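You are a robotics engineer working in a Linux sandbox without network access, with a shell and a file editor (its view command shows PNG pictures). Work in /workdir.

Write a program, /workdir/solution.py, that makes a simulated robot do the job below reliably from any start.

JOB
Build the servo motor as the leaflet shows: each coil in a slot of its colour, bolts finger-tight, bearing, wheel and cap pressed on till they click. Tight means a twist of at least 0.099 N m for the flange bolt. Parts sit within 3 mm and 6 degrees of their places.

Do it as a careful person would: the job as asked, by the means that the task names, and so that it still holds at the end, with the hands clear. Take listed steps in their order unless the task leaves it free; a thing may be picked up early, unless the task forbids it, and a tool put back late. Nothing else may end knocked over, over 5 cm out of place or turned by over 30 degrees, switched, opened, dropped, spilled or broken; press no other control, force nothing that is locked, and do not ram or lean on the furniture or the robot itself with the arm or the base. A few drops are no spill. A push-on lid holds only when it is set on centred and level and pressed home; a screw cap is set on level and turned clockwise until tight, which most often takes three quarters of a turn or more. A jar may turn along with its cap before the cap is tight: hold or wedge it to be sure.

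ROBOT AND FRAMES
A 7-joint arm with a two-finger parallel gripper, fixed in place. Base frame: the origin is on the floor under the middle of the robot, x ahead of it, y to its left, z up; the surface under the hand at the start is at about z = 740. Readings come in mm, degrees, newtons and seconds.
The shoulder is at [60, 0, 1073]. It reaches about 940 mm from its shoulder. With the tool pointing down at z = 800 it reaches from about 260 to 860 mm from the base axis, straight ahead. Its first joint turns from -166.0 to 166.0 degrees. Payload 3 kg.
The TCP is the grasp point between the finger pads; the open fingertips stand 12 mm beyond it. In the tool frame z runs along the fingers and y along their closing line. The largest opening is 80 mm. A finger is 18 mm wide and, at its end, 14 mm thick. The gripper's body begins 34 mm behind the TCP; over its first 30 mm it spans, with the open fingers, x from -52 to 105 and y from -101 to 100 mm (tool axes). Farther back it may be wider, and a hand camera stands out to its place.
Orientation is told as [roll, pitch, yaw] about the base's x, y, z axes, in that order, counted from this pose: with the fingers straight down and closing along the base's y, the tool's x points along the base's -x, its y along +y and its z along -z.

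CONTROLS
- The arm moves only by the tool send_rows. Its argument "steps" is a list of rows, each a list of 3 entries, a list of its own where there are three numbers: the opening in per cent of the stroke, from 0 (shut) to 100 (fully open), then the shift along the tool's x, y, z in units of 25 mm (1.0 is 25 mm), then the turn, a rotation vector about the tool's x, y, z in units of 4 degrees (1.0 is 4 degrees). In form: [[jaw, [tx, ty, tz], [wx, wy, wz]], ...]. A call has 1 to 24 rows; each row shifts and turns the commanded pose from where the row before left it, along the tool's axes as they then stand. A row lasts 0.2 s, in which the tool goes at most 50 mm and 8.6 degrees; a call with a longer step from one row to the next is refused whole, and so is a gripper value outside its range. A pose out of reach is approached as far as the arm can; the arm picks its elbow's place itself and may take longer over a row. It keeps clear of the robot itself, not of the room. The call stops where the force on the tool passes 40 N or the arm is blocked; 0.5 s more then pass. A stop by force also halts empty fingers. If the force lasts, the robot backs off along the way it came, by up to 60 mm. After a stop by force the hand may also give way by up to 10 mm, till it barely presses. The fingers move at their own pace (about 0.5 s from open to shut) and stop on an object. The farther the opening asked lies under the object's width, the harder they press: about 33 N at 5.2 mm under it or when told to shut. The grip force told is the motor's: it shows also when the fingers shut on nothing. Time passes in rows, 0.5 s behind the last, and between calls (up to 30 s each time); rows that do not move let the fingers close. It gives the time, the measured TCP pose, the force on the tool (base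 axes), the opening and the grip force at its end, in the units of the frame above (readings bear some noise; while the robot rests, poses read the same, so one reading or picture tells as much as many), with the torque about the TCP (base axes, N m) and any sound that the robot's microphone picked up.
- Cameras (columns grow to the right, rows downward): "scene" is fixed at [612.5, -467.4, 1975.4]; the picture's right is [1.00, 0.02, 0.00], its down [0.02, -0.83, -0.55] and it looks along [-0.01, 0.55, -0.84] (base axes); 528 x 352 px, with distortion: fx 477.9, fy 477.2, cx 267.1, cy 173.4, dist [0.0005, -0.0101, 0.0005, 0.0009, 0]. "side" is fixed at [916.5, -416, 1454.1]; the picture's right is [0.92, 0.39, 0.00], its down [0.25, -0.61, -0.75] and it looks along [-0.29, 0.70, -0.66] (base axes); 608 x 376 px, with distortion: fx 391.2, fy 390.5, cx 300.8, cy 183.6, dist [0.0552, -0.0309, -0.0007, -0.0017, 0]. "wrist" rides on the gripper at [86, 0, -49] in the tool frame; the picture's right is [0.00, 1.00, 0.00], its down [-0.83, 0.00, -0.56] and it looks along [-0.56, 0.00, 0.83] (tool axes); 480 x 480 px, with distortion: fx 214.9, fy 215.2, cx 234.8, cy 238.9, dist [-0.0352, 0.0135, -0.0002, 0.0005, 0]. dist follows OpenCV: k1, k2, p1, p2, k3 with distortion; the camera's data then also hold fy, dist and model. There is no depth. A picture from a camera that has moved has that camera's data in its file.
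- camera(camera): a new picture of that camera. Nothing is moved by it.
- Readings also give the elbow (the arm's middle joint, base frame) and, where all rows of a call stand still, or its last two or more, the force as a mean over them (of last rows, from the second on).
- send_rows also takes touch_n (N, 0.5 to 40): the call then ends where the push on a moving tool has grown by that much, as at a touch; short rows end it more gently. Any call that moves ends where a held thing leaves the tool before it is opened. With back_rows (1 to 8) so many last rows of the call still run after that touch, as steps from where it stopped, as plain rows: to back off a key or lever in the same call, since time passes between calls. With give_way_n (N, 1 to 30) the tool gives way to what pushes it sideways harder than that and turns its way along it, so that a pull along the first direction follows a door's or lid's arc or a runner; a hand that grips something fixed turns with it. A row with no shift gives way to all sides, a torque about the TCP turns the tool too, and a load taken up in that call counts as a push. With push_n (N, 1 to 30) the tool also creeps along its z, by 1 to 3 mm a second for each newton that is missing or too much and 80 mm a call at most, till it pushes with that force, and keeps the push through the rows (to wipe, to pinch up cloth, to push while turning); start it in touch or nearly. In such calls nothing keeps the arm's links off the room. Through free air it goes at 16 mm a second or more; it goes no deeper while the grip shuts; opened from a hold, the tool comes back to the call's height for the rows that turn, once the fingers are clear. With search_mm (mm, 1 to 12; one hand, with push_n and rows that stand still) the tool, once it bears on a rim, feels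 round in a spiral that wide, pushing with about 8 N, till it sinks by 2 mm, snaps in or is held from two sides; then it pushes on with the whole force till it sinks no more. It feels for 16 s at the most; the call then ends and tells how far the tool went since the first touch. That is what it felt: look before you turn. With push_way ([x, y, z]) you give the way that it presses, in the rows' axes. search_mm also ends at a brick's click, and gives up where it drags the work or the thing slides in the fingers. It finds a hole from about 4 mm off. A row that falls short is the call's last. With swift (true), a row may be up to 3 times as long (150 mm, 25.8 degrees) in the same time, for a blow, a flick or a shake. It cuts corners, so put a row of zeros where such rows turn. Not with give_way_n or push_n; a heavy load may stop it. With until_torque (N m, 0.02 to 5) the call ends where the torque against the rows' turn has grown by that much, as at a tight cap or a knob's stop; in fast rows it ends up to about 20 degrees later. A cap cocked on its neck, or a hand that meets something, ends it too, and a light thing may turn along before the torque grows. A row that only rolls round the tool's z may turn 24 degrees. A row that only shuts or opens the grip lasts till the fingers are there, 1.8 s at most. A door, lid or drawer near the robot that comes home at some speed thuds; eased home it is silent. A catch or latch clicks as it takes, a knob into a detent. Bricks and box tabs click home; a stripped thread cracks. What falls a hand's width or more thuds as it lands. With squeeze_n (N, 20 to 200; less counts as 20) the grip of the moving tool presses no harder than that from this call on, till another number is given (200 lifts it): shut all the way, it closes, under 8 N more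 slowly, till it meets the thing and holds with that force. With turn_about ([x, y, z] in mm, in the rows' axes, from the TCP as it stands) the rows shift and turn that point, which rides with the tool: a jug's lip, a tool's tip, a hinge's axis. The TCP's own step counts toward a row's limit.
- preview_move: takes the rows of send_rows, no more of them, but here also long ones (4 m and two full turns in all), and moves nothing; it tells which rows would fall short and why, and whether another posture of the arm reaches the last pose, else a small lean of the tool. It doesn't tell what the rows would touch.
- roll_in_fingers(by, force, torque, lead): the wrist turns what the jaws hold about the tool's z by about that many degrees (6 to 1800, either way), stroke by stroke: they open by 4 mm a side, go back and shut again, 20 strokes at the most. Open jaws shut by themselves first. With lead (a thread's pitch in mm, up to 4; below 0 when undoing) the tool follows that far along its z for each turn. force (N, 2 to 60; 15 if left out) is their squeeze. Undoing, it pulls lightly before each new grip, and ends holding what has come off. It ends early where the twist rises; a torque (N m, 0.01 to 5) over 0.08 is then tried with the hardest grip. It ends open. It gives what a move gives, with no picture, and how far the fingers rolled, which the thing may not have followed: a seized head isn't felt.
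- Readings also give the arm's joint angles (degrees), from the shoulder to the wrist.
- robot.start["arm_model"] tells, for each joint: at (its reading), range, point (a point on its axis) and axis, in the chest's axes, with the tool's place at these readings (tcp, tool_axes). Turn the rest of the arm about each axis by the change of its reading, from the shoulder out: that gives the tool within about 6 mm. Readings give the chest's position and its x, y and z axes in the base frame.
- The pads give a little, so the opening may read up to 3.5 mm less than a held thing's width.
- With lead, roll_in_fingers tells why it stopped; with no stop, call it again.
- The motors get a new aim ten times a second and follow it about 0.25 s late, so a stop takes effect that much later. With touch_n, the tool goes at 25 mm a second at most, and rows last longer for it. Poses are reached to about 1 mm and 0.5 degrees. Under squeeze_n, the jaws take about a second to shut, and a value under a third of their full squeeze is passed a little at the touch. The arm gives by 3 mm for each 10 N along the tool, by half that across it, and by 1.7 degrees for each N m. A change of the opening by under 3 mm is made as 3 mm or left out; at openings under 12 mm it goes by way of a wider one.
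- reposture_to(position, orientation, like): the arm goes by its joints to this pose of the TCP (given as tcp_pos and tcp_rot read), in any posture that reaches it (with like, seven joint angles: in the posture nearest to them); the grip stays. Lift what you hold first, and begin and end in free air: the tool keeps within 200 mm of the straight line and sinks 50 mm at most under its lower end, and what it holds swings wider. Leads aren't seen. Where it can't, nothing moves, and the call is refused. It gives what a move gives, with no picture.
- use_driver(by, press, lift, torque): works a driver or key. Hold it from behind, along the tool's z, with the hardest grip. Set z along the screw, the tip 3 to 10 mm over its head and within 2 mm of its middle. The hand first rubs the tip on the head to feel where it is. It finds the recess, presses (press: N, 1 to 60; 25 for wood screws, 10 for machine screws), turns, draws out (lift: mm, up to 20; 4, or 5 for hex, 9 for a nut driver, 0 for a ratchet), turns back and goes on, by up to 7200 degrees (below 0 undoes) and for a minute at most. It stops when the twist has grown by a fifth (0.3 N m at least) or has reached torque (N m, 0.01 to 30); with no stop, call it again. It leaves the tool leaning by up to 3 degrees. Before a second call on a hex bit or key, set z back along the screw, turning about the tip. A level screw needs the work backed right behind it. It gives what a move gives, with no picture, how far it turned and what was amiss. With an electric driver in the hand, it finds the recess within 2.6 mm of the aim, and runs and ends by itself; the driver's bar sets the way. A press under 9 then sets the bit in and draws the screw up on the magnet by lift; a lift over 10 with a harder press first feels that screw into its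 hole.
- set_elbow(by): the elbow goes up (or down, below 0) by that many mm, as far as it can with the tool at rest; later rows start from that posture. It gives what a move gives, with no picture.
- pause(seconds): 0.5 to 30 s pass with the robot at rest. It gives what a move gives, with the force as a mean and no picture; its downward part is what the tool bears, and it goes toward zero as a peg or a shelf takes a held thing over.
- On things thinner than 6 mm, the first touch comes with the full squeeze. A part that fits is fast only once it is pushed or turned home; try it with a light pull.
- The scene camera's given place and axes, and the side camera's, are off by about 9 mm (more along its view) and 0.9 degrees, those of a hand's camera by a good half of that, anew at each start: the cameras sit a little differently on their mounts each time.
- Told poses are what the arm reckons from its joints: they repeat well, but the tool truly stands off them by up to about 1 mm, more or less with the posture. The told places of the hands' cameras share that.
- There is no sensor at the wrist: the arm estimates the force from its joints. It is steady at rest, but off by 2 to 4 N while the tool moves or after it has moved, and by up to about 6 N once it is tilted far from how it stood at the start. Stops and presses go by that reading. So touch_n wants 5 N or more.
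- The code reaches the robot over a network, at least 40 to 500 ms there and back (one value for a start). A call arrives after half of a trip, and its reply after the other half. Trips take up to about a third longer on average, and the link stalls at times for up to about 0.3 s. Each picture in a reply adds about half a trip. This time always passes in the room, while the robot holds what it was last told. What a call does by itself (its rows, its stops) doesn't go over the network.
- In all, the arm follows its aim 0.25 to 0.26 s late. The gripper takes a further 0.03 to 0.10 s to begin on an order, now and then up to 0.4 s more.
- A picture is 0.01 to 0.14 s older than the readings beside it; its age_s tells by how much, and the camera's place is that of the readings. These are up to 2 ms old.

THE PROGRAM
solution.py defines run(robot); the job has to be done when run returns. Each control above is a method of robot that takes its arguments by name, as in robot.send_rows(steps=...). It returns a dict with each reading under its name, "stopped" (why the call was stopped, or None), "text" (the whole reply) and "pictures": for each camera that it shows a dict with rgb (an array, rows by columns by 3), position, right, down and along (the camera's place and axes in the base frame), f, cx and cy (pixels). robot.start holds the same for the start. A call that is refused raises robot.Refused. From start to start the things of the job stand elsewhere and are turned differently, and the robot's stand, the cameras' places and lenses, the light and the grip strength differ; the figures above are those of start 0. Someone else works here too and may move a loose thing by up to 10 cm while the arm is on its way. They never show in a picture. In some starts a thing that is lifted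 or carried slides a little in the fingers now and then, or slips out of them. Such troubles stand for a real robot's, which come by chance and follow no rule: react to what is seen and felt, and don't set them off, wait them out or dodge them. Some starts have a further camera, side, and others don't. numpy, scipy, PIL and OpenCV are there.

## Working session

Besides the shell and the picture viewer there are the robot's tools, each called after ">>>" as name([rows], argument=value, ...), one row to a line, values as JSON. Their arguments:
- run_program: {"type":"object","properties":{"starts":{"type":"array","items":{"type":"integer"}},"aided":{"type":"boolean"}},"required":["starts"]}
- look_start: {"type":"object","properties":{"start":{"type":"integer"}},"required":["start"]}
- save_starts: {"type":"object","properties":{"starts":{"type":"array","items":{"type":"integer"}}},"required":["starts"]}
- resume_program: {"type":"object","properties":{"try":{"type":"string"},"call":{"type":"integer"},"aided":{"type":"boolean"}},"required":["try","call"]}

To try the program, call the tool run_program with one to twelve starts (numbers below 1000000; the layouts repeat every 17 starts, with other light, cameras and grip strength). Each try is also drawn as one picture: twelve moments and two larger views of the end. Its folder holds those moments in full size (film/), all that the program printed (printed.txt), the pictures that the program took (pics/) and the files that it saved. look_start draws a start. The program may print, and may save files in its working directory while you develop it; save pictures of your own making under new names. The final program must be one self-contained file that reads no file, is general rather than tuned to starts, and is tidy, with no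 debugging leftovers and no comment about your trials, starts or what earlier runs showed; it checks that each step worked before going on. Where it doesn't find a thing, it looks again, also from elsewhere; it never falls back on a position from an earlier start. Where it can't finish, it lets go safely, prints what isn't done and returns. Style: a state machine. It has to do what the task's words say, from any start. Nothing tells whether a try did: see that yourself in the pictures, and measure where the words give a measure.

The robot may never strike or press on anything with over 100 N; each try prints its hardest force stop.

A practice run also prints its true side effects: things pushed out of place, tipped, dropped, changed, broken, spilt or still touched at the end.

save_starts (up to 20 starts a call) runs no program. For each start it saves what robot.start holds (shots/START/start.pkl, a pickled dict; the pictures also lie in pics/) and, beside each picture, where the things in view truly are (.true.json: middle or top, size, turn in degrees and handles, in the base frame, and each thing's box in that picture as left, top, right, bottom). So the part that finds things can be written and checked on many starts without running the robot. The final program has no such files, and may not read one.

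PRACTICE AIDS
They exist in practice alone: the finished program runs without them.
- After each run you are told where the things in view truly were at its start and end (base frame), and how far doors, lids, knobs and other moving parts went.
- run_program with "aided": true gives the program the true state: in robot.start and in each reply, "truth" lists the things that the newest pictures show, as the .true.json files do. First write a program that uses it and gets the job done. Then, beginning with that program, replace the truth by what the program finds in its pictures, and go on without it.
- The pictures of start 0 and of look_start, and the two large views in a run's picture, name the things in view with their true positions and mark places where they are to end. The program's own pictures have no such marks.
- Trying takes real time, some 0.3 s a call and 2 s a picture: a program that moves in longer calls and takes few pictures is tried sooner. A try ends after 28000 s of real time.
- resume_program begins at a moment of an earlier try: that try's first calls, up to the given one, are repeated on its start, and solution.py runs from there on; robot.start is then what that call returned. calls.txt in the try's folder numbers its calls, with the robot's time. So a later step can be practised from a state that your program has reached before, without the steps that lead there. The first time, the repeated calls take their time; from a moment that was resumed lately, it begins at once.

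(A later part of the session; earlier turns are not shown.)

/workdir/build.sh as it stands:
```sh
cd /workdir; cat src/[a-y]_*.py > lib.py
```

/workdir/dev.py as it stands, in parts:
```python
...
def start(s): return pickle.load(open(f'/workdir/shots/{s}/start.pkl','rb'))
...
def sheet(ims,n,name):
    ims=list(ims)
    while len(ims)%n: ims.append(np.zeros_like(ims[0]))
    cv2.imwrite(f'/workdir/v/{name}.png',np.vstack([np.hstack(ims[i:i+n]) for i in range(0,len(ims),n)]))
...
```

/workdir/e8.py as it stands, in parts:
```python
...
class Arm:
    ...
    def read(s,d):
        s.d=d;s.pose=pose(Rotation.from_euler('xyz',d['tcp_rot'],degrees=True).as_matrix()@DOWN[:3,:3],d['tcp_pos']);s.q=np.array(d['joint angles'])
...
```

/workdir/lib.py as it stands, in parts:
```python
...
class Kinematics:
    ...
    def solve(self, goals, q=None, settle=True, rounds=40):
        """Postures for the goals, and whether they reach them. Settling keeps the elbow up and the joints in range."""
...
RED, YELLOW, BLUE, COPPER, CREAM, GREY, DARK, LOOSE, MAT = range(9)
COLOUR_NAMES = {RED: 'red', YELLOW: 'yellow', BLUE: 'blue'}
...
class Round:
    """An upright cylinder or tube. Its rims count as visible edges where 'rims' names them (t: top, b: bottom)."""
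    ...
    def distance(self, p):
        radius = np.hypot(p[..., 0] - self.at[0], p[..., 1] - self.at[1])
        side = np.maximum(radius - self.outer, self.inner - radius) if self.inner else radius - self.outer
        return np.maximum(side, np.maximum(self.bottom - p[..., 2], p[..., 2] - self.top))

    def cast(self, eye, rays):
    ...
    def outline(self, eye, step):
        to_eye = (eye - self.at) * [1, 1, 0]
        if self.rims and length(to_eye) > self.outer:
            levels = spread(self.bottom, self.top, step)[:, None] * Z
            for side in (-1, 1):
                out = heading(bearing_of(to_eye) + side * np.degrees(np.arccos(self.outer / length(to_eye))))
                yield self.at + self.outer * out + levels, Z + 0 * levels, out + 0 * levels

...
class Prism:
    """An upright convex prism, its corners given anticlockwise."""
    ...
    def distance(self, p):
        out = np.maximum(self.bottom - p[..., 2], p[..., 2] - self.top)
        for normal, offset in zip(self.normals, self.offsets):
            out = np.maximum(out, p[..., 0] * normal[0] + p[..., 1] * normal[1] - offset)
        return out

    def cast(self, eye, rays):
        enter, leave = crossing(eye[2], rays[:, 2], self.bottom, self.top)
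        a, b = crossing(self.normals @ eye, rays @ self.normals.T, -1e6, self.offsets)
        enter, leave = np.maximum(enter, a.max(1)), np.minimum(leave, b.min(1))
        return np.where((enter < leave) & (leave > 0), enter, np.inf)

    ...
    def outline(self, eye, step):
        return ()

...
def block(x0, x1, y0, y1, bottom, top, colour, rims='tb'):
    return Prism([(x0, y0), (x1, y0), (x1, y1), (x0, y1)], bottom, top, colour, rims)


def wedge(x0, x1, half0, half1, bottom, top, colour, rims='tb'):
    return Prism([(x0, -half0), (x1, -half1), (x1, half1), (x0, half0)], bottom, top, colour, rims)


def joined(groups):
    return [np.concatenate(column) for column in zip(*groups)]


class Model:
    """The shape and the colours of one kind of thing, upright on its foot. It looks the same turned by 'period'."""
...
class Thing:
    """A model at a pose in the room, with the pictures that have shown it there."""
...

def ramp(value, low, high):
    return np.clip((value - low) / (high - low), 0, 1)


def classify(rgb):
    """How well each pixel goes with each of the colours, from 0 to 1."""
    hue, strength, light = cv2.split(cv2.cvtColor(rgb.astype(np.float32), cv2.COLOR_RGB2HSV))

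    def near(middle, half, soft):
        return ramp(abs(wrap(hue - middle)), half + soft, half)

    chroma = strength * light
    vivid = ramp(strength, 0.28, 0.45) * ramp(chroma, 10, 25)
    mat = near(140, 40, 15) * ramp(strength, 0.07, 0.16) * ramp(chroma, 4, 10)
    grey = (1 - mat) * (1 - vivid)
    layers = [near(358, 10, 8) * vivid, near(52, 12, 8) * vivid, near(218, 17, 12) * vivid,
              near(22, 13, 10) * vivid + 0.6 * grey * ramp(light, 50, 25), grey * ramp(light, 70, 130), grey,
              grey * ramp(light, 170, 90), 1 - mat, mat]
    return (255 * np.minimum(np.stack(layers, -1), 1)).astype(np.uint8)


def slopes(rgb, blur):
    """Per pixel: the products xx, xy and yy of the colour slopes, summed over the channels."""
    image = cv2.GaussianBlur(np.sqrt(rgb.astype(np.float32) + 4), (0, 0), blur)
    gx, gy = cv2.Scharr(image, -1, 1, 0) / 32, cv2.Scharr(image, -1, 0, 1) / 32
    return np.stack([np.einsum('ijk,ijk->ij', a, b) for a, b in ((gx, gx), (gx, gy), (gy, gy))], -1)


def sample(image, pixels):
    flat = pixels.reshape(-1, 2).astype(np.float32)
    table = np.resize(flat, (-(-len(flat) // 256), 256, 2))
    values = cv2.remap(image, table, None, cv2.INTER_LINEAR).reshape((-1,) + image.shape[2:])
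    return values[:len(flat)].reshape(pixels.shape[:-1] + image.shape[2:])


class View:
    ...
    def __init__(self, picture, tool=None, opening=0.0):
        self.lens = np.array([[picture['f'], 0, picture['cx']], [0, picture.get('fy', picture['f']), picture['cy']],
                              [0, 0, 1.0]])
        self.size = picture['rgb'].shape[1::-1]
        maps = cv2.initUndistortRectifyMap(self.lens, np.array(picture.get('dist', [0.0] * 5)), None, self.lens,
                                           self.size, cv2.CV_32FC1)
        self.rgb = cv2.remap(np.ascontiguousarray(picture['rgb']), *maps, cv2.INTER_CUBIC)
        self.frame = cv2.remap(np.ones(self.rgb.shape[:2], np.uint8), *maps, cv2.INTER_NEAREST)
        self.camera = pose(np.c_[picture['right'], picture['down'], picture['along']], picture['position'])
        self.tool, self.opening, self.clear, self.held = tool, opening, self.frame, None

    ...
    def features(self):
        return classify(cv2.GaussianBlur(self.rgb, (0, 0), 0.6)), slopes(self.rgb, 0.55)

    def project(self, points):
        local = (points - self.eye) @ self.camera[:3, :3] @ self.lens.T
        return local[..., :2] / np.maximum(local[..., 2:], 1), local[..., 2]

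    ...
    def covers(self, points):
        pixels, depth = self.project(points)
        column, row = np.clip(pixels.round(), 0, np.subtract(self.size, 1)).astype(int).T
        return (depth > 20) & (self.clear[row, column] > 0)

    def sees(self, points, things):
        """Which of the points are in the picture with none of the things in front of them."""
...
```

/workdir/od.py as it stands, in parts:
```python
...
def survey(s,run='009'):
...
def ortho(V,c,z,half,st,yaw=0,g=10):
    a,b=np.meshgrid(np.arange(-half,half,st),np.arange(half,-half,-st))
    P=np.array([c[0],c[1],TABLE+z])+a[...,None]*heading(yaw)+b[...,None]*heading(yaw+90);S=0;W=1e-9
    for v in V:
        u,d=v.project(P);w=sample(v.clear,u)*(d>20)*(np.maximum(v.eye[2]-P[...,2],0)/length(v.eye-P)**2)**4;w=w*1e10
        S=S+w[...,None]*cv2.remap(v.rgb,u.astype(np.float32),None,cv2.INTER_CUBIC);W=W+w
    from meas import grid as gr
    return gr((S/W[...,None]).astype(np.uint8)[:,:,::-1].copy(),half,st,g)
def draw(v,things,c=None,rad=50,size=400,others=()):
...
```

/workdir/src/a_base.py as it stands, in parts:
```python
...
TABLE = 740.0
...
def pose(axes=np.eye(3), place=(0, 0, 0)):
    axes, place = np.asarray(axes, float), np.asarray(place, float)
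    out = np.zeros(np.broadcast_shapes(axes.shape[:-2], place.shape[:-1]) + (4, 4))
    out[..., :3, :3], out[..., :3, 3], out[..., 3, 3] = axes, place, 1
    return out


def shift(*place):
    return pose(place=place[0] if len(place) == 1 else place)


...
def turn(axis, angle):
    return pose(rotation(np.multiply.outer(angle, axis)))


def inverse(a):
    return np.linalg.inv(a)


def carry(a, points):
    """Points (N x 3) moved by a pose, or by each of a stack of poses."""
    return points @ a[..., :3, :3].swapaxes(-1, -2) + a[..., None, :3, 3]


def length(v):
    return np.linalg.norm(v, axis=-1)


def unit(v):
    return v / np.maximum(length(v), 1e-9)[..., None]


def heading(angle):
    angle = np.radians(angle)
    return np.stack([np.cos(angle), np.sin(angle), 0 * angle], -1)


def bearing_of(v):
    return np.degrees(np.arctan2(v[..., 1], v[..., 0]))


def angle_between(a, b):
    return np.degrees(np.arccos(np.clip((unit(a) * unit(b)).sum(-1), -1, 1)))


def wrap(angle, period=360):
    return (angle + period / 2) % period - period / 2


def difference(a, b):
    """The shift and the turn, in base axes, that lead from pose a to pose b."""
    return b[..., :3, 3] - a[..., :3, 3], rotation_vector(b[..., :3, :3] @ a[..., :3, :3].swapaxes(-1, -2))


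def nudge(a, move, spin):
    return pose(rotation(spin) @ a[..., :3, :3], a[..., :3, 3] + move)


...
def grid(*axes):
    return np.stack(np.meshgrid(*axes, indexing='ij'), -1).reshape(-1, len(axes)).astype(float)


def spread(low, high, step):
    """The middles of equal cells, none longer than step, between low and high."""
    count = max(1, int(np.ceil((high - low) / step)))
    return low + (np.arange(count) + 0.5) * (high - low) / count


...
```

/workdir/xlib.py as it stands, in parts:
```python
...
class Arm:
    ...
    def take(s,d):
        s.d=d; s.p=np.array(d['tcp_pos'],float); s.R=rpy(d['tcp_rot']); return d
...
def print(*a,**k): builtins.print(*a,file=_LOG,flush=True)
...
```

View /workdir/v/a.png

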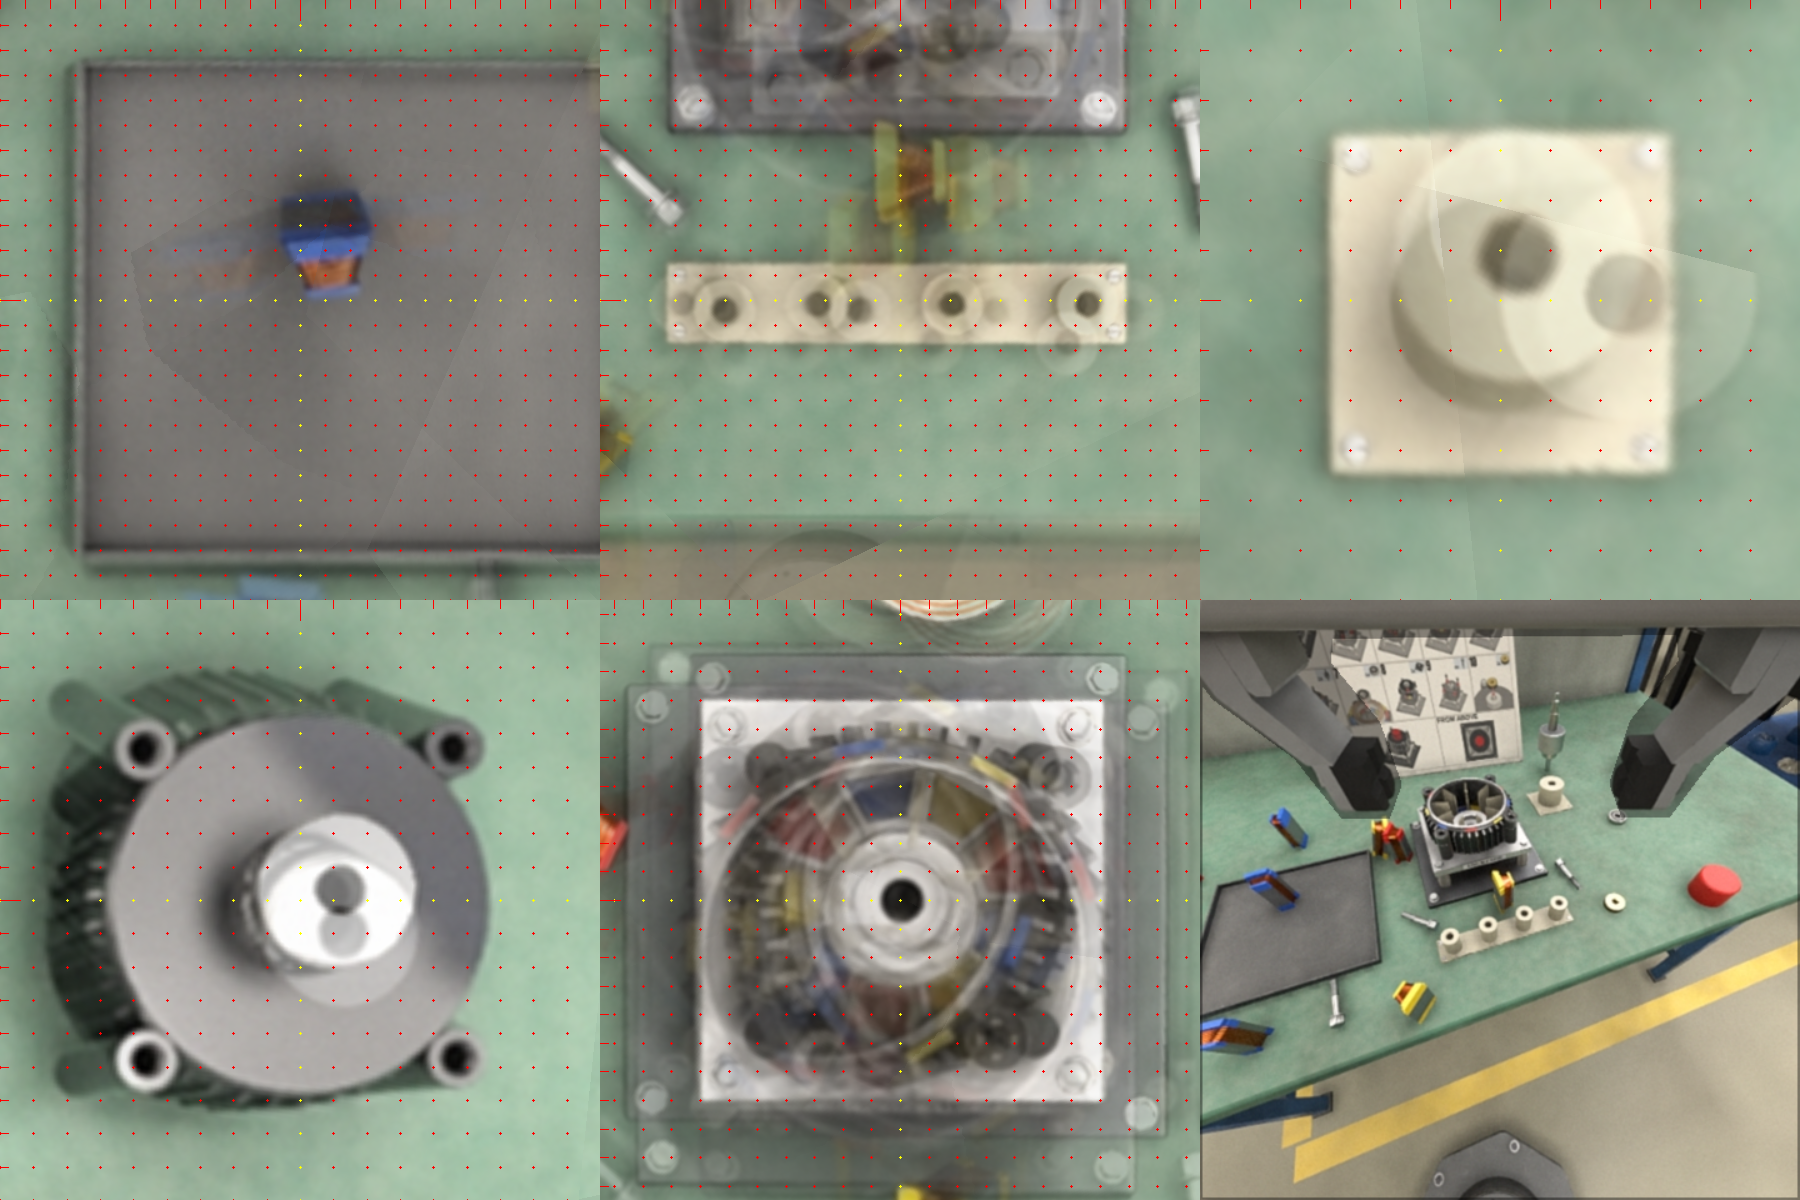

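```bash
cd /workdir/src && cat > d_models.py <<'E'


# --------------------------------------------------------------------------------------------------------- the things

LUG_RADIUS = 65.7
LUG_PLACES = LUG_RADIUS * heading(np.arange(45, 360, 90))


def coil_model(colour):
    pieces = [wedge(-7.5, 4, 8, 12.3, 3, 53, COPPER), wedge(4, 10.5, 13.2, 15.5, 45, 61, colour)]
    pieces += [wedge(-10.5, -7.5, 8.3, 9.1, *span) for span in ((0, 10, colour), (10, 45, GREY), (45, 56, colour))]
    pieces += [wedge(4, 10.5, 13.2, 15.5, *span) for span in ((0, 10, colour), (10, 45, GREY))]
    return Model(COLOUR_NAMES[colour] + ' coil', pieces, 360, 2.0)


COILS = {colour: coil_model(colour) for colour in COLOUR_NAMES}
RING = Model('busbar ring', [Round(40.5, 0, 13.5, LOOSE, 27)], 0, 3.0)
ROTOR = Model('rotor', [Round(6, 0, 46, GREY), Round(25, 46, 81, GREY), Round(8, 81, 108, GREY),
                        Round(6, 108, 127, GREY), Round(4, 127, 141, GREY)], 0, 2.5)
BEARING = Model('bearing', [Round(16, 0, 10, GREY, 13), Round(13, 0, 9.9, DARK, 9, rims=''), Round(9, 0, 10, GREY, 6)],
                0, 1.8)
REAR = Model('rear housing', [Round(56.3, 0, 37, GREY, rims='t'), Round(62, 0, 30, GREY, 50, rims=''),
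                              Round(22, 37, 52, GREY, 6.5)]
             + [Round(9, 0, 37, GREY, 4.5, at) for at in LUG_PLACES], 90, 3.0)
BOLT = Model('bolt', [Round(4, 0, 47, LOOSE), Round(8, 47, 49, LOOSE), Round(7, 49, 57, LOOSE)], 0, 1.5)
WHEEL = Model('wheel', [Round(14, 0, 9, LOOSE, 4)], 0, 1.8)
CAP = Model('cap', [Round(27, 0, 32, RED, rims='b'), Round(25.8, 32, 34, RED, rims='t')], 0, 3.0)

HOUSING = Model('housing', [block(-90, 90, -90, 90, 0, 9, GREY), block(-70, 70, -70, 70, 39, 49, GREY),
                            Round(53.5, 49, 95, GREY, 51, rims='t'), Round(58, 49, 91, GREY, 53, rims=''),
                            Round(62.3, 49, 83, GREY, 57, rims=''), Round(25.5, 49, 60, GREY, 16.5, rims='t'),
                            Round(16.5, 39, 49.5, GREY, 7, rims='t')]
                + [Round(9, 49, 91, GREY, 3.6, at, 't') for at in LUG_PLACES]
                + [Round(7, 9, 54, GREY, at=at, rims='') for at in grid([-60, 60], [-60, 60])]
                + [Round(7, 9, 15, GREY, at=at, rims='t') for at in grid([-80, 80], [-80, 80])], 90, 4.0)
TRAY = Model('tray', [block(-110, 110, -100, 100, 0, 3.5, GREY, 'b')]
             + [block(*wall, 0, 12, GREY, 't') for wall in ((-110, 110, -100, -97), (-110, 110, 97, 100),
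                                                            (-110, -107, -100, 100), (107, 110, -100, 100))], 180, 5.0)
RACK = Model('rack', [block(-92, 92, -16, 16, 0, 3, CREAM)], 180, 4.0)
POST = Model('rack post', [Round(11, 0, 32.5, CREAM, 4.2, rims='t')], 0, 2.5)
STAND = Model('rotor stand', [block(-34, 34, -34, 34, 0, 3, CREAM), Round(22, 3, 39, CREAM, 6.75, rims='t')], 90, 3.0)
E
cat > g_fit.py <<'E'


# ------------------------------------------------------------------------------------------------ fitting the models

def visible_contours(thing, view, others):
    points, ways, outs = thing.model.contours(carry(inverse(thing.pose), view.eye[None])[0])
    seen = view.sees(carry(thing.pose, points + 0.3 * outs), [thing, *others])
    return points[seen], ways[seen]


def nearest_edges(view, points, ways, window):
    """For model edges in the room: their normals in the picture, the way in pixels to a like edge, and its contrast."""
    pixels, depth = view.project(points)
    along = view.project(points + ways)[0] - pixels
    across = unit(along) @ [[0, 1], [-1, 0]]
    step = max(0.5, window / 4)
    offsets = np.arange(-np.ceil(2 * window / step) - 1, np.ceil(2 * window / step) + 2) * step
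    xx, xy, yy = np.moveaxis(sample(view.features()[1], pixels[:, None] + offsets[:, None] * across[:, None]), -1, 0)
    nx, ny = across[:, :1], across[:, 1:]
    contrast = np.sqrt(np.maximum((xx - yy) * (nx * nx - ny * ny) + 4 * xy * nx * ny, 0))
    before, middle, after = contrast[:, :-2], contrast[:, 1:-1], contrast[:, 2:]
    merit = (middle >= before) * (middle > after) * middle / (middle + 0.7) * np.exp(-offsets[1:-1] ** 2 / window ** 2)
    best = np.arange(len(points)), merit.argmax(1)
    bend = np.maximum(2 * middle[best] - before[best] - after[best], 1e-6)
    found = offsets[1:-1][best[1]] + step * np.clip((after[best] - before[best]) / (2 * bend), -0.5, 0.5)
    extent = np.minimum(length(along) * depth / view.lens[0, 0], 1)
    return across, found, ramp(middle[best], 0.12, 0.7) * (merit[best] > 0), extent


def edge_equations(thing, view, contours, window):
    """How edges move in the picture with a shift and a turn of the thing, how far they should, and their weights."""
    points, ways = carry(thing.pose, contours[0]), contours[1] @ thing.pose[:3, :3].T
    across, found, contrast, extent = nearest_edges(view, points, ways, window)
    local = (points - view.eye) @ view.camera[:3, :3]
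    scale = view.lens[0, 0] / local[:, 2:]
    slope = scale * np.c_[across, -(across * local[:, :2]).sum(1) / local[:, 2]] @ view.camera[:3, :3].T
    rows = np.c_[slope, np.radians(np.cross(points - thing.middle, slope))]
    share = np.minimum(thing.model.step * scale[:, 0] * extent / 6, 1)
    return rows, found, share * contrast / (0.4 ** 2 + 0.1 * window ** 2 + found ** 2)


def fit(thing, views, others, doubt, windows=(3, 2, 1.3, 1, 1), axes=np.eye(3), prior=None):
    """Moves a thing till its edges lie on those in the views, and gives how sure its pose is then.

    'doubt' tells how far it may be from the prior pose: in shifts along the given axes and in turns about them.
    """
    frame = np.kron(np.eye(2), axes)
    firmness = frame @ np.diag(1 / np.square(doubt, dtype=float)) @ frame.T
    prior, centre = thing.pose if prior is None else prior, shift(thing.model.middle)
    for i, window in enumerate(windows):
        if i % 2 == 0:
            contours = [visible_contours(thing, view, others) for view in views]
        normal, right = firmness.copy(), firmness @ np.concatenate(difference(thing.pose @ centre, prior @ centre))
        for view, seen in zip(views, contours):
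            if len(seen[0]) > 5:
                rows, found, weights = edge_equations(thing, view, seen, window)
                normal += rows.T @ (weights[:, None] * rows)
                right += rows.T @ (weights * found)
        change = np.linalg.solve(normal, right)
        thing.pose = nudge(thing.pose @ centre, change[:3], change[3:]) @ inverse(centre)
    return np.sqrt(np.diag(frame.T @ inverse(normal) @ frame))


def agreement(thing, view, others):
    """How well a view bears a thing out, in its edges and in its colours, and how many pixels of it show there."""
    model, axes = thing.model, thing.pose[:3, :3]
    points, normals = carry(thing.pose, model.points), model.normals @ axes.T
    facing = (unit(view.eye - points) * normals).sum(1)
    seen = facing > 0.1
    seen[seen] = view.sees((points + 0.2 * normals)[seen], [thing, *others])
    contours = visible_contours(thing, view, others)
    if seen.sum() < 5 or len(contours[0]) < 5:
        return 0.0, 0.0, 0.0
    pixels, depth = view.project(points[seen])
    areas = facing[seen] * (1.4 * model.step * view.lens[0, 0] / depth) ** 2
    colours = sample(view.features()[0], pixels)[np.arange(len(pixels)), model.colours[seen]] / 255
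    parts = [(colours * areas)[part].sum() / areas[part].sum()
             for part in (model.colours[seen] == colour for colour in set(model.colours[seen]))
             if areas[part].sum() > 0.08 * areas.sum()]
    _, found, contrast, extent = nearest_edges(view, carry(thing.pose, contours[0]), contours[1] @ axes.T, 1.0)
    edges = np.average(contrast * np.exp(-(found / (0.9 + 40 / depth.mean())) ** 2), weights=extent + 1e-6)
    return edges, np.mean(parts), areas.sum()


def rate(thing, views, others):
    """How well the views bear a thing out, from 0 to 1; None where they do not show its place."""
    edges, colours, areas = np.transpose([agreement(thing, view, others) for view in views] or [(0, 0, 0)])
    return np.average(edges * colours, weights=areas) if areas.sum() > 40 else None


def best_views(thing, views, others, count=6):
    """The views that show most of a thing."""
    points = carry(thing.pose, thing.model.shell[::max(1, len(thing.model.shell) // 40)])
    worth = [view.sees(points, others).mean() ** 2 / length(view.eye - thing.middle) for view in views]
    return [views[i] for i in np.argsort(worth)[::-1][:count] if worth[i] > 0.08 * max(worth)]
E
cat > h_search.py <<'E'


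# ---------------------------------------------------------------------------------------------------------- searching

CELL, LEVEL, EDGE_WAYS = 2.0, 3.0, 6
CHANNELS = MAT + 1 + EDGE_WAYS


class Stack:
    """The views laid over each other on level planes above the bench.

    What truly lies on a plane shows sharp there. Each cell holds its colours and its edges, by direction.
    """

    def __init__(self, views, things, low, high, levels=36):
        self.low, self.things = np.array(low[:2], float), things
        self.size = tuple(int(n) for n in (np.array(high[:2]) - self.low) // CELL)
        self.cells = np.zeros((levels, self.size[1], self.size[0], CHANNELS), np.uint8)
        self.filled, self.sources = set(), []
        places = np.c_[self.low + CELL * grid(*(spread(0, n, 10) for n in self.size)), ] @ np.eye(2, 3) + TABLE * Z
        for view in views:
            if view.covers(places).any():
                rays = view.rays(grid(np.arange(0, view.size[1], 2), np.arange(0, view.size[0], 2))[:, ::-1] + 0.5)
                reach = np.min([thing.cast(view.eye, rays) for thing in things] + [np.full(len(rays), 1e4)], 0)
                floor, weight = (cv2.resize(values.reshape(view.size[1] // 2, -1).astype(np.float32), view.size,
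                                            interpolation=cv2.INTER_NEAREST)
                                 for values in (view.eye[2] + reach * rays[:, 2], np.maximum(-rays[:, 2], 0) ** 4))
                weight *= view.clear * (300 / max(view.eye[2] - TABLE, 100)) ** 2
                self.sources.append((view, floor, np.dstack([view.rgb * weight[..., None], weight])))

    def level(self, k):
        if k not in self.filled:
            self.filled.add(k)
            height, total = TABLE + k * LEVEL, np.zeros((*self.size[::-1], 4), np.float32)
            for view, floor, image in self.sources:
                plane = np.c_[CELL * X, CELL * Y, np.r_[self.low, height] - view.eye]
                if view.eye[2] > height + 20:
                    shown = cv2.copyTo(image, (floor < height + 2.5).view(np.uint8))
                    total += cv2.warpPerspective(shown, view.lens @ view.camera[:3, :3].T @ plane, self.size,
                                                 flags=cv2.INTER_LINEAR | cv2.WARP_INVERSE_MAP)
            mean, known = total[..., :3] / (total[..., 3:] + 1e-6), total[..., 3:] > 0.01
            xx, xy, yy = cv2.split(cv2.GaussianBlur(slopes(mean, 0.5), (0, 0), 0.6))
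            edges = [np.sqrt(np.maximum((yy - xx) * np.cos(2 * a, dtype=np.float32) - 2 * xy * np.sin(2 * a), 0))
                     for a in np.arange(EDGE_WAYS, dtype=np.float32) * np.pi / EDGE_WAYS]
            inside = cv2.erode(known.view(np.uint8), np.ones((5, 5), np.uint8))[..., None]
            self.cells[k, ..., :MAT + 1] = classify(mean) * known
            self.cells[k, ..., MAT + 1:] = 255 * ramp(np.dstack(edges), 0.1, 0.9) * inside
        return self.cells[k]

    def places(self, mask):
        return np.c_[self.low + CELL * np.argwhere(mask)[:, ::-1], np.full(np.count_nonzero(mask), TABLE)]

    def offsets(self, points, channels):
        """Where in the cells to look for points that are given from a place on the bench."""
        steps = np.round(points / [CELL, CELL, LEVEL]).astype(int)
        return ((steps[..., 2] * self.size[1] + steps[..., 1]) * self.size[0] + steps[..., 0]) * CHANNELS + channels

    def search(self, model, ups, seeds, count):
        """The likeliest poses of a model that rests on one of the seeds with one of its 'ups' pointing up."""
        poses, points, channels = templates(model, ups)
        for k in range(min(len(self.cells), int((points[..., 2].max() + seeds[:, 2].max() - TABLE) / LEVEL) + 2)):
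            if k < 6 or (abs(points[..., 2] - k * LEVEL + 4) < 8).any():
                self.level(k)
        offsets, starts = self.offsets(points, channels), self.offsets(seeds - np.r_[self.low, TABLE], 0)
        flat = self.cells.reshape(-1)
        sums = np.zeros((len(poses), len(seeds)), np.uint16)
        for column in offsets.T[:10]:
            sums += flat.take(column[:, None] + starts, mode='clip')
        ways, spots = np.divmod(np.arange(sums.size), len(seeds))
        sums = sums.ravel()
        for keep, columns in ((150000, offsets.T[10:30]), (25000, offsets.T[30:])):
            if len(sums) > keep:
                kept = np.argpartition(sums, -keep)[-keep:]
                ways, spots, sums = ways[kept], spots[kept], sums[kept]
            for column in columns:
                sums += flat.take(column[ways] + starts[spots], mode='clip')
        out = []
        while len(out) < count and sums.any():
            i = sums.argmax()
            out.append(Thing(model, shift(seeds[spots[i]]) @ poses[ways[i]], score=sums[i] / 255 / offsets.shape[1]))
            gap = length(seeds[spots] - seeds[spots[i]])
            alike = np.einsum('nij,ij->n', poses[:, :3, :3], poses[ways[i], :3, :3]) > 2.4
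            rivals = sum(length(thing.middle - out[-1].middle) < 0.6 * model.radius for thing in out)
            sums[(gap < 0.5 * model.radius) & (alike[ways] | (rivals >= 5))] = 0
        return out


def upright(up):
    """The least turn that brings a direction to point up."""
    axis = np.cross(up, Z)
    return turn(unit(axis) if length(axis) > 1e-6 else X, angle_between(np.array(up, float), Z))


@functools.lru_cache(maxsize=None)
def templates(model, ups):
    """Resting poses of a model over the origin, with points that show from above and the channel that each wants."""
    random, out = np.random.default_rng(0), []
    for up in ups:
        thing = Thing(model, upright(np.array(up)))
        thing.pose = shift(-thing.middle * [1, 1, 0] - Z * carry(thing.pose, model.shell)[:, 2].min()) @ thing.pose
        eye, axes = 2000 * Z, thing.pose[:3, :3]

        def showing(points):
            return thing.cast(eye, unit(points - eye)) > length(points - eye)

        edges, ways, outs = model.contours(carry(inverse(thing.pose), eye[None])[0])
        edges, ways, faces = carry(thing.pose, edges), ways @ axes.T, carry(thing.pose, model.points)
        sharp = random.choice(np.flatnonzero(showing(edges + 0.3 * outs @ axes.T) & (abs(ways[:, 2]) < 0.8)), 72)
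        plain = random.permutation(len(faces))
        plain = np.r_[np.resize(plain[showing(faces[plain] + 0.5 * Z)], 36), plain[:12]]
        colours = np.r_[model.colours[plain[:36]], [LOOSE] * 12]
        order = random.permutation(120)
        period = model.period if abs(up[2]) == 1 else 360
        for yaw in spread(0, period, min(18, np.degrees(4.5 / model.radius))):
            channels = MAT + 1 + np.round((bearing_of(ways[sharp]) + yaw) / 180 * EDGE_WAYS).astype(int) % EDGE_WAYS
            out.append(((turn(Z, yaw) @ thing.pose)[None],
                        carry(turn(Z, yaw), np.r_[edges[sharp], faces[plain]])[None, order],
                        np.r_[channels, colours][None, order]))
    return joined(out)
E
cd /workdir && sh build.sh && cat > t.py <<'E'
from od import *
UP=((0,0,1),)
for s in range(12):
    V,M,P,T,st=survey(s);t=time.time()
    S=Stack(V,[],(-200,-700),(1050,1000))
    mat=(S.level(0)[...,MAT]>128).astype(np.uint8);mat=cv2.morphologyEx(mat,cv2.MORPH_OPEN,np.ones((5,5)))
    lab,n=ndimage.label(mat);mat=lab==np.argmax(np.bincount(lab.ravel())[1:])+1
    hull=cv2.fillConvexPoly(np.zeros(mat.shape,np.uint8),cv2.convexHull(np.argwhere(mat)[:,::-1].astype(np.int32)),1)>0
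    loose=hull&(S.level(1)[...,LOOSE]>128)
    out=[];known=[]
    for m,r in ((HOUSING,70),(TRAY,70),(RACK,10),(STAND,25)):
        seeds=S.places(cv2.distanceTransform(cv2.morphologyEx(loose.astype(np.uint8),cv2.MORPH_CLOSE,np.ones((5,5))),cv2.DIST_L2,3)*CELL>r)
        C=S.search(m,UP,seeds,4);R=[]
        for c in C:
            vs=best_views(c,V,known,10);sd=fit(c,vs,known,(5,5,2,.3,.3,5));R.append(rate(c,vs,known) or 0)
        c=C[np.argmax(R)];known.append(c)
        rel=inverse(known[0].pose)@c.pose
        out.append(f"{m.name[:5]} {c.pose[:3,3].round(1) if m is HOUSING else round(length(rel[:3,3]),1)} {wrap(bearing_of(c.pose[:3,0]),90):.1f} {max(R):.2f}/{np.argmax(R)}")
    print(s,*out,round(time.time()-t,1))
    if s in(2,6):
        sheet([draw(V[i],known,size=900,others=known) for i in (2,-3)],2,'a')
E
python3 t.py
```

```text
0 housi [601.7 318.  739.3] -45.0 0.62/0 tray 274.4 -44.9 0.44/0 rack 160.1 44.9 0.64/0 rotor 185.9 45.0 0.77/0 11.2
1 housi [530.1 389.1 739.4] 44.9 0.61/0 tray 260.9 -41.2 0.36/0 rack 160.5 -44.9 0.56/0 rotor 185.9 -44.7 0.63/0 10.9
2 housi [459.7 388.5 741. ] 44.7 0.62/0 tray 273.6 -44.7 0.43/0 rack 159.2 45.0 0.43/0 rotor 185.3 44.9 0.60/0 10.5
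3 housi [390.2 459.8 739.5] 44.6 0.58/0 tray 265.8 -44.6 0.38/0 rack 160.6 44.9 0.61/0 rotor 186.3 44.9 0.73/0 10.0
4 housi [ 650.1 -149.9  741.4] -0.1 0.66/1 tray 273.8 0.3 0.42/0 rack 159.7 -0.1 0.66/0 rotor 185.3 0.2 0.73/1 10.5
5 housi [ 649.5 -200.   739.2] 0.1 0.66/1 tray 271.4 0.1 0.39/0 rack 159.4 -0.2 0.60/0 rotor 185.9 -0.1 0.72/0 10.7
6 housi [318.4 459.8 739.7] 44.5 0.56/0 tray 271.9 44.4 0.36/0 rack 160.0 -45.0 0.57/0 rotor 186.3 44.8 0.72/0 11.3
7 housi [459.8 460.2 739.1] -44.9 0.52/0 tray 272.8 -44.6 0.32/0 rack 161.1 44.9 0.62/0 rotor 185.3 45.0 0.75/0 10.9Traceback (most recent call last):
  File "/workdir/t.py", line 13, in <module>
    C=S.search(m,UP,seeds,4);R=[]
  File "/workdir/lib.py", line 706, in search
    for k in range(min(len(self.cells), int((points[..., 2].max() + seeds[:, 2].max() - TABLE) / LEVEL) + 2)):
                                                                    ~~~~~~~~~~~~~~~^^
    return umr_maximum(a, axis, None, out, keepdims, initial, where)
ValueError: zero-size array to reduction operation maximum which has no identity
```

```bash
cd /workdir && cat > t.py <<'E'
from od import *
ims=[]
for s,c,y in ((0,(601.7,318),45),(4,(650,-150),0),(8,(459.8,318),45)):
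    V,M,P,T,st=survey(s)
    c=np.array(c)+(275*heading(y+90)-50*heading(y))[:2]
    ims.append(ortho(V,c,13,150,.5,y-90))
sheet(ims,3,'a')
E
python3 t.py
```

```text
(no output)
```

View /workdir/v/a.png

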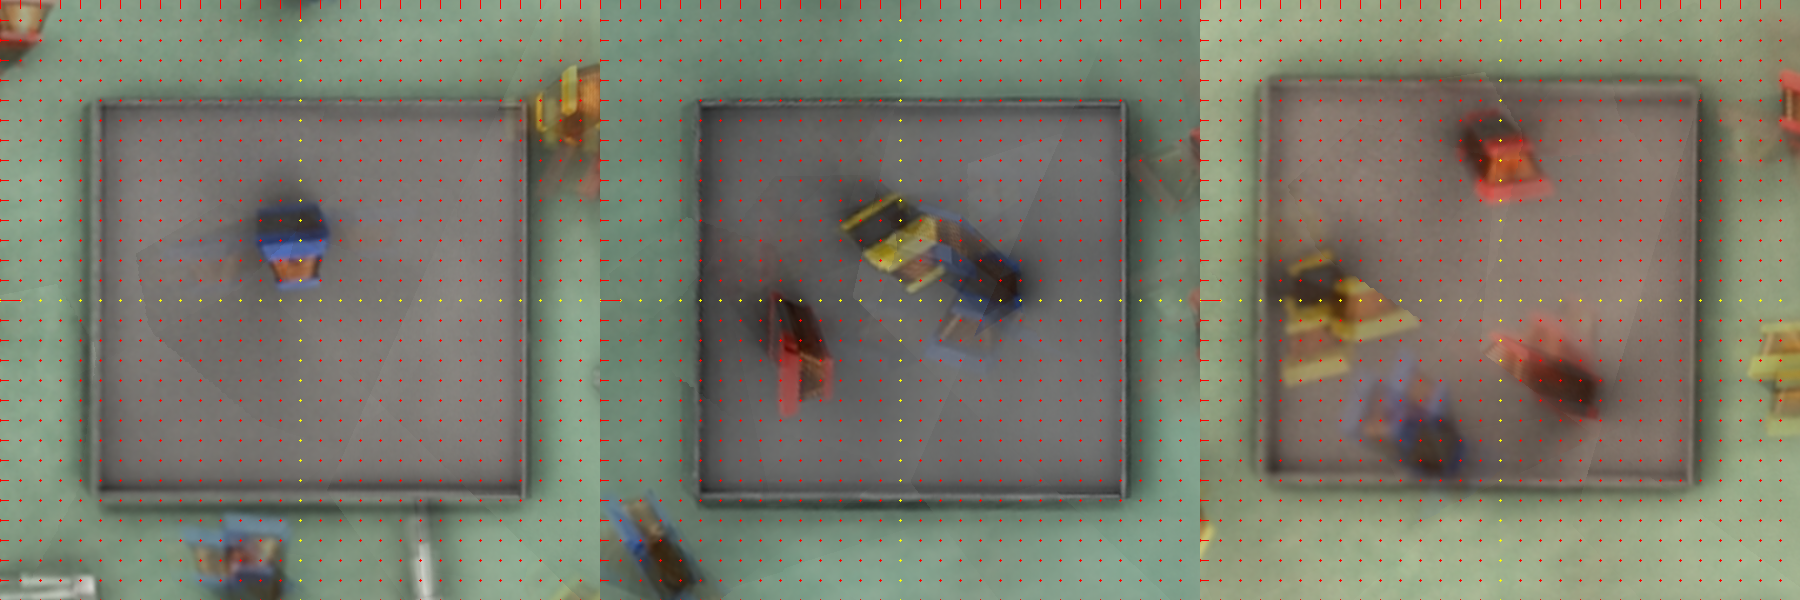

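```bash
cd /workdir && cat > t.py <<'E'
from od import *
from dev import start
for s in range(17):
    if s<12:
        V,M,P,T,st=survey(s);ims=[v.rgb for v in V]
    else: ims=[start(s)['pictures']['wrist']['rgb']]
    px=np.concatenate([i[::4,::4].reshape(-1,3) for i in ims]).astype(float)
    g=px[(px[:,1]>1.03*px[:,0])&(px[:,1]>1.03*px[:,2])&(px[:,1]>50)];m=np.median(g/g[:,1:2],0)
    h=np.concatenate([i[468:476,150:330].reshape(-1,3) for i in ims]).astype(float);h=h[h.max(1)<250];w=np.median(h/h[:,1:2],0)
    print(s,m,np.median(g[:,1]),round(len(g)/len(px),2),'hand',w,np.median(h[:,1]),'ratio',m/w,'noise',np.median(abs(np.diff(ims[0][...,1].astype(int),2))), [round(np.median(g[:,1])) for g in [(lambda p:p[(p[:,1]>1.03*p[:,0])&(p[:,1]>1.03*p[:,2])])(i.reshape(-1,3).astype(float)) for i in ims[::3]]])
E
python3 t.py
```

```text
0 [0.85 1.   0.86] 166.0 0.42 hand [1.03 1.   0.94] 180.0 ratio [0.83 1.   0.91] noise 2.0 [168, 171, 163, 166, 158]
1 [0.84 1.   0.82] 122.0 0.42 hand [1.02 1.   0.91] 139.0 ratio [0.82 1.   0.9 ] noise 3.0 [121, 118, 122, 118, 118]
2 [0.82 1.   0.82] 138.0 0.42 hand [1.01 1.   0.94] 199.0 ratio [0.81 1.   0.88] noise 2.0 [140, 145, 142, 133, 145, 133]
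3 [0.83 1.   0.87] 165.0 0.47 hand [1.01 1.   0.88] 156.0 ratio [0.82 1.   0.99] noise 2.0 [168, 193, 172, 164, 153, 162]
4 [0.82 1.   0.87] 144.0 0.42 hand [1.   1.   0.98] 210.0 ratio [0.82 1.   0.89] noise 1.0 [156, 157, 160, 139, 149]
5 [0.86 1.   0.84] 153.0 0.42 hand [nan nan nan] 124.0 ratio [nan nan nan] noise 2.0 [158, 137, 143, 146, 141]
6 [0.84 1.   0.8 ] 165.0 0.47 hand [1.02 1.   0.84] 133.0 ratio [0.82 1.   0.95] noise 1.0 [157, 167, 169, 147, 173, 147]
7 [0.84 1.   0.85] 156.0 0.42 hand [1.02 1.   0.94] 177.0 ratio [0.83 1.   0.9 ] noise 1.0 [148, 163, 160, 137, 153]
8 [0.91 1.   0.81] 156.0 0.4 hand [1.1  1.   0.91] 187.0 ratio [0.83 1.   0.89] noise 2.0 [169, 172, 147, 154, 156, 163]
9 [0.8  1.   0.93] 137.0 0.39 hand [0.99 1.   1.04] 196.0 ratio [0.81 1.   0.89] noise 1.0 [138, 134, 132, 141, 134]
10 [0.78 1.   0.9 ] 132.0 0.44 hand [0.96 1.   1.01] 211.0 ratio [0.81 1.   0.88] noise 2.0 [133, 136, 122, 114, 141]
11 [0.82 1.   0.84] 155.0 0.43 hand [1.   1.   0.93] 199.0 ratio [0.82 1.   0.9 ] noise 2.0 [167, 173, 148, 152, 157]
12 [0.82 1.   0.85] 147.0 0.38 hand [1.02 1.   0.9 ] 115.0 ratio [0.81 1.   0.95] noise 2.0 [147]
13 [0.83 1.   0.88] 139.0 0.37 hand [1.03 1.   1.  ] 230.0 ratio [0.81 1.   0.88] noise 2.0 [139]
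14 [0.85 1.   0.8 ] 144.0 0.29 hand [1.05 1.   0.88] 143.0 ratio [0.81 1.   0.91] noise 1.0 [144]
15 [0.84 1.   0.88] 160.0 0.39 hand [1.03 1.   0.96] 204.0 ratio [0.81 1.   0.92] noise 3.0 [160]
16 [0.84 1.   0.87] 153.0 0.24 hand [1.04 1.   0.96] 225.0 ratio [0.8  1.   0.91] noise 2.0 [153]/workdir/t.py:9: RuntimeWarning: invalid value encountered in divide
  h=np.concatenate([i[468:476,150:330].reshape(-1,3) for i in ims]).astype(float);h=h[h.max(1)<250];w=np.median(h/h[:,1:2],0)
```

```bash
cd /workdir/src && python3 - <<'E'
import re
s=open('e_view.py').read()
s=s.replace('''def classify(rgb):''','''def balanced(rgb):
    """A picture without its colour cast, judged by the green mat of the bench."""
    pixels = rgb[::4, ::4].reshape(-1, 3).astype(np.float32)
    green = pixels[(pixels[:, 1] > 50) & (pixels[:, 1] > 1.03 * pixels[:, ::2].max(1))]
    if len(green) < 0.04 * len(pixels):
        return rgb
    gains = MAT_TINT / np.median(green / green[:, 1:2], 0)
    return np.minimum(rgb * (gains / gains.min()), 255).astype(np.uint8)


def classify(rgb):''')
s=s.replace('''def ramp(''','''MAT_TINT = np.array([0.82, 1.0, 0.87])


def ramp(''')
s=s.replace("cv2.remap(np.ascontiguousarray(picture['rgb']), *maps","cv2.remap(balanced(np.ascontiguousarray(picture['rgb'])), *maps")
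open('e_view.py','w').write(s)
s=open('d_models.py').read()
a=s.index("TRAY =");b=s.index("RACK =")
s=s[:a]+'''TRAY = Model('tray', [block(-107, 107, -99.5, 99.5, 0, 3.5, GREY, 'b')]
             + [block(*wall, 0, 13, GREY, 't') for wall in ((-107, 107, -99.5, -97), (-107, 107, 97, 99.5),
                                                            (-107, -104.5, -99, 99), (104.5, 107, -99, 99))], 180, 5.0)
'''+s[b:]
open('d_models.py','w').write(s)
E
cat > i_world.py <<'E'


# ---------------------------------------------------------------------------------------------------------- the bench

def directions(count):
    """Directions spread evenly over all ways."""
    level = spread(-1, 1, 2 / count)
    return heading(137.508 * np.arange(len(level))) * np.sqrt(1 - level ** 2)[:, None] + level[:, None] * Z


def frozen(rows):
    return tuple(tuple(float(v) for v in row) for row in unit(np.array(rows, float)))


STANDING = frozen([Z])
ANYHOW = frozen(directions(110))
LEANING = frozen([(np.sin(a), 0, np.cos(a)) for a in np.radians(np.arange(15, 166, 15))])
RESTS = {HOUSING: [STANDING], TRAY: [STANDING], RACK: [STANDING], POST: [STANDING], STAND: [STANDING],
         REAR: [STANDING], RING: [STANDING, LEANING[:3]], BEARING: [STANDING, LEANING[:6]],
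         WHEEL: [STANDING, LEANING[:6]], CAP: [frozen([Z, X]), LEANING[:5]],
         ROTOR: [frozen([Z, X, (1, 0, 0.41), (1, 0, -0.36)])],
         BOLT: [frozen([(1, 0, 0.08), -Z]), frozen([(1, 0, -0.3), (1, 0, 0.4)])],
         **{coil: [frozen([Z, X, -X, (-0.29, 1, 0), (-0.29, -1, 0)]), ANYHOW] for coil in COILS.values()}}
"""For each model, which of its directions may point up: first as it rests by itself, then as it may lean."""
PLAUSIBLE = 0.3


def overlap(thing, others):
    """How deep a thing reaches into any of the others or into the bench."""
    points = carry(thing.pose, thing.model.shell)
    depths = [-np.partition(other.distance(points, 1.0), 4)[4] for other in others]
    return max(depths + [TABLE - points[:, 2].min() - 1])


class Bench:
    """What stands where."""

    def __init__(self):
        self.fixed, self.loose, self.fitted = [], [], []
        self.outline = None

    def things(self, *but):
        return [thing for thing in self.fixed + self.fitted + self.loose if thing not in but]

    def margin(self, points):
        """How far points are inside the bench's edge."""
        return -self.outline.distance(points * [1, 1, 0])

    def ground(self, places):
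        """The places, set on top of the fixed thing that stands there."""
        eye = places.mean(0) + 1e5 * Z
        rays, out = unit(places * [1, 1, 0] + TABLE * Z - eye), places * [1, 1, 0] + TABLE * Z
        for thing in self.fixed + self.fitted:
            out[:, 2] = np.maximum(out[:, 2], eye[2] + rays[:, 2] * thing.cast(eye, rays))
        return out

    def trace_outline(self, views, low, high):
        stack = Stack(views, [], low, high, levels=1)
        patches, _ = ndimage.label(ndimage.binary_opening(stack.level(0)[..., MAT] > 128, np.ones((5, 5))))
        mat = stack.places(patches == 1 + np.bincount(patches.ravel())[1:].argmax())
        corners = cv2.approxPolyDP(cv2.convexHull(mat[:, :2].astype(np.float32)), 4, True)[:, 0]
        self.outline = Prism(corners, -1e4, 1e4, MAT)

    def seeds(self, stack, model):
        """Places on the bench over which the model's middle might be."""
        loose = np.maximum(stack.level(1)[..., LOOSE], stack.level(4)[..., LOOSE]) > 110
        colour = next((c for c in COLOUR_NAMES if c in model.colours), None)
        if colour is not None:
            loose = np.max([stack.level(k)[..., colour] for k in (2, 6, 11, 15, 18)], 0) > 100
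            loose = cv2.distanceTransform(np.uint8(~loose), cv2.DIST_L2, 3) * CELL < 24
        else:
            loose = cv2.distanceTransform(np.uint8(~loose), cv2.DIST_L2, 3) * CELL < (30 if model is RING else 6)
        places = stack.places(loose)
        places = places[self.margin(places) > 0]
        places = self.ground(places) if len(places) else places
        return places[places[:, 2] < TABLE + 16]

    def candidates(self, stack, views, model, count):
        """Poses of the model that the stack suggests, fitted to the views and rated by them."""
        seeds, others, out = self.seeds(stack, model), self.things(), []
        for tier, ups in enumerate(RESTS[model] if len(seeds) else []):
            for thing in stack.search(model, ups, seeds, count):
                if overlap(thing, others) < 8:
                    thing.views = best_views(thing, views, others)
                    fit(thing, thing.views, others, (4, 4, 2, 8, 8, 8) if tier else (4, 4, 1.5, 1.5, 1.5, 8))
                    thing.score = (rate(thing, thing.views, others) or 0) * (0.93 if tier else 1)
                    out.append(thing)
        return sorted(out, key=lambda thing: -thing.score)

    def find(self, stack, views, model, wanted, into):
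        """Adds up to so many things of a model to one of the lists."""
        found = 0
        for thing in self.candidates(stack, views, model, 4 + 4 * wanted):
            if found < wanted and thing.score > PLAUSIBLE and overlap(thing, self.things()) < 4:
                into.append(thing)
                found += 1
        return found
E
cd /workdir; sh build.sh; cat >> od.py <<'E'
NAMES={'red coil':'red coil','yellow coil':'yellow coil','blue coil':'blue coil','rotor':'servo rotor','busbar ring':'busbar ring','rear housing':'rear housing','bearing':'sealed bearing','bolt':'flange bolt'}
def terr(t,T):
    c=[x for x in T if x['name']==NAMES.get(t.model.name)]
    if not c: return None,None
    x=min(c,key=lambda x:length(t.middle-x['centre']));return t.middle-x['centre'],x
E
cat > t.py <<'E'
from od import *
import lib
for s in map(int,sys.argv[1:]):
    V,M,P,T,st=survey(s);t=time.time();B=Bench()
    B.trace_outline(V,(-500,-900),(1100,1100));lo=np.maximum(B.outline.corners.min(0),[-300,-900,0]);hi=np.minimum(B.outline.corners.max(0),[1040,980,0])
    S=Stack(V,[],lo,hi);B.find(S,V,HOUSING,1,B.fixed)
    S=Stack(V,B.things(),lo,hi)
    for m,n in ((TRAY,1),(RACK,1),(STAND,1),(POST,4)): B.find(S,V,m,n,B.fixed)
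    print(s,[f'{t.model.name[:4]} {t.score:.2f}' for t in B.fixed],round(time.time()-t,1))
    for m,n in ((REAR,1),(CAP,1),(RING,1),(ROTOR,1),*((c,3) for c in COILS.values()),(BEARING,1),(WHEEL,1),(BOLT,4)):
        t=time.time();k=len(B.loose)
        if m in(BEARING,): S=Stack(V,B.things(),lo,hi)
        C=B.candidates(S,V,m,4+4*n);o=[]
        for c in C:
            if overlap(c,B.things())<4:
                e,x=terr(c,T)
                if len(o)<n: B.loose.append(c);o.append(f'{c.score:.2f} '+(f'{length(e):.1f}' if x else '')+(f' y{wrap(bearing_of(c.pose[:3,0])-x["yaw"]):.0f} t{c.tilt:.0f}/{x["tilt"]:.0f}' if 'coil' in m.name and x else f' t{c.tilt:.0f}'))
                else: o.append(f'next {c.score:.2f}');break
        print('   ',m.name,'|'.join(o),f'({time.time()-t:.0f}s)',end='')
    print()
    pickle.dump([(t.model.name,t.pose,t.score) for t in B.things()],open(f'/tmp/w{s}.pkl','wb'))
E
export OMP_NUM_THREADS=1 OPENBLAS_NUM_THREADS=1; python3 t.py 0 2 > /tmp/o1 2>&1 & python3 t.py 6 8 > /tmp/o2 2>&1; wait; cat /tmp/o1 /tmp/o2
```

```text
0 ['hous 0.66', 'tray 0.53', 'rack 0.69', 'roto 0.78', 'rack 0.85', 'rack 0.83', 'rack 0.82', 'rack 0.73'] 17.7
    rear housing 0.53 1.6 t1|next 0.36 (2s)    cap 0.59  t3|next 0.55 (2s)    busbar ring 0.64 1.2 t1|next 0.28 (4s)    rotor 0.23 204.1 t91|next 0.20 (5s)    red coil 0.49 1.2 y-0 t0/0|0.43 2.4 y2 t0/0|0.41 2.2 y-1 t1/0|next 0.31 (12s)    yellow coil 0.50 1.5 y0 t0/0|0.49 1.0 y-0 t0/0|0.32 35.9 y154 t0/21|next 0.31 (9s)    blue coil 0.50 0.9 y1 t0/0|0.42 1.5 y0 t0/0|0.41 0.9 y4 t2/0|next 0.38 (7s)    bearing 0.33 432.1 t0|next 0.25 (6s)    wheel 0.81  t1|next 0.75 (2s)    bolt 0.50 349.2 t97|0.48 347.6 t97|0.46 348.3 t81|0.42 377.6 t87|next 0.41 (5s)
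2 ['hous 0.64', 'tray 0.55', 'rack 0.45', 'roto 0.60', 'rack 0.70', 'rack 0.66', 'rack 0.62', 'rack 0.50'] 17.4
    rear housing 0.61 1.9 t1|next 0.35 (2s)    cap 0.58  t1|next 0.56 (2s)    busbar ring 0.75 1.2 t0|next 0.26 (4s)    rotor 0.22 428.7 t90|next 0.21 (6s)    red coil 0.57 1.0 y-1 t0/0|0.54 1.1 y-1 t0/0|0.47 0.6 y-0 t0/0|next 0.41 (11s)    yellow coil 0.52 1.0 y0 t1/0|0.51 2.7 y1 t90/90|0.51 0.9 y0 t0/0|next 0.38 (9s)    blue coil 0.50 0.7 y-0 t0/0|0.46 0.6 y0 t0/0|0.43 1.4 y-1 t0/0|next 0.40 (4s)    bearing 0.62 0.7 t0|next 0.32 (7s)    wheel 0.75  t0|next 0.70 (3s)    bolt 0.40 423.2 t101|0.39 418.6 t87|0.39 417.5 t87|0.38 417.6 t87|next 0.38 (5s)bash:  2533 Killed                     python3 t.py 6 8 > /tmp/o2 2>&1
```

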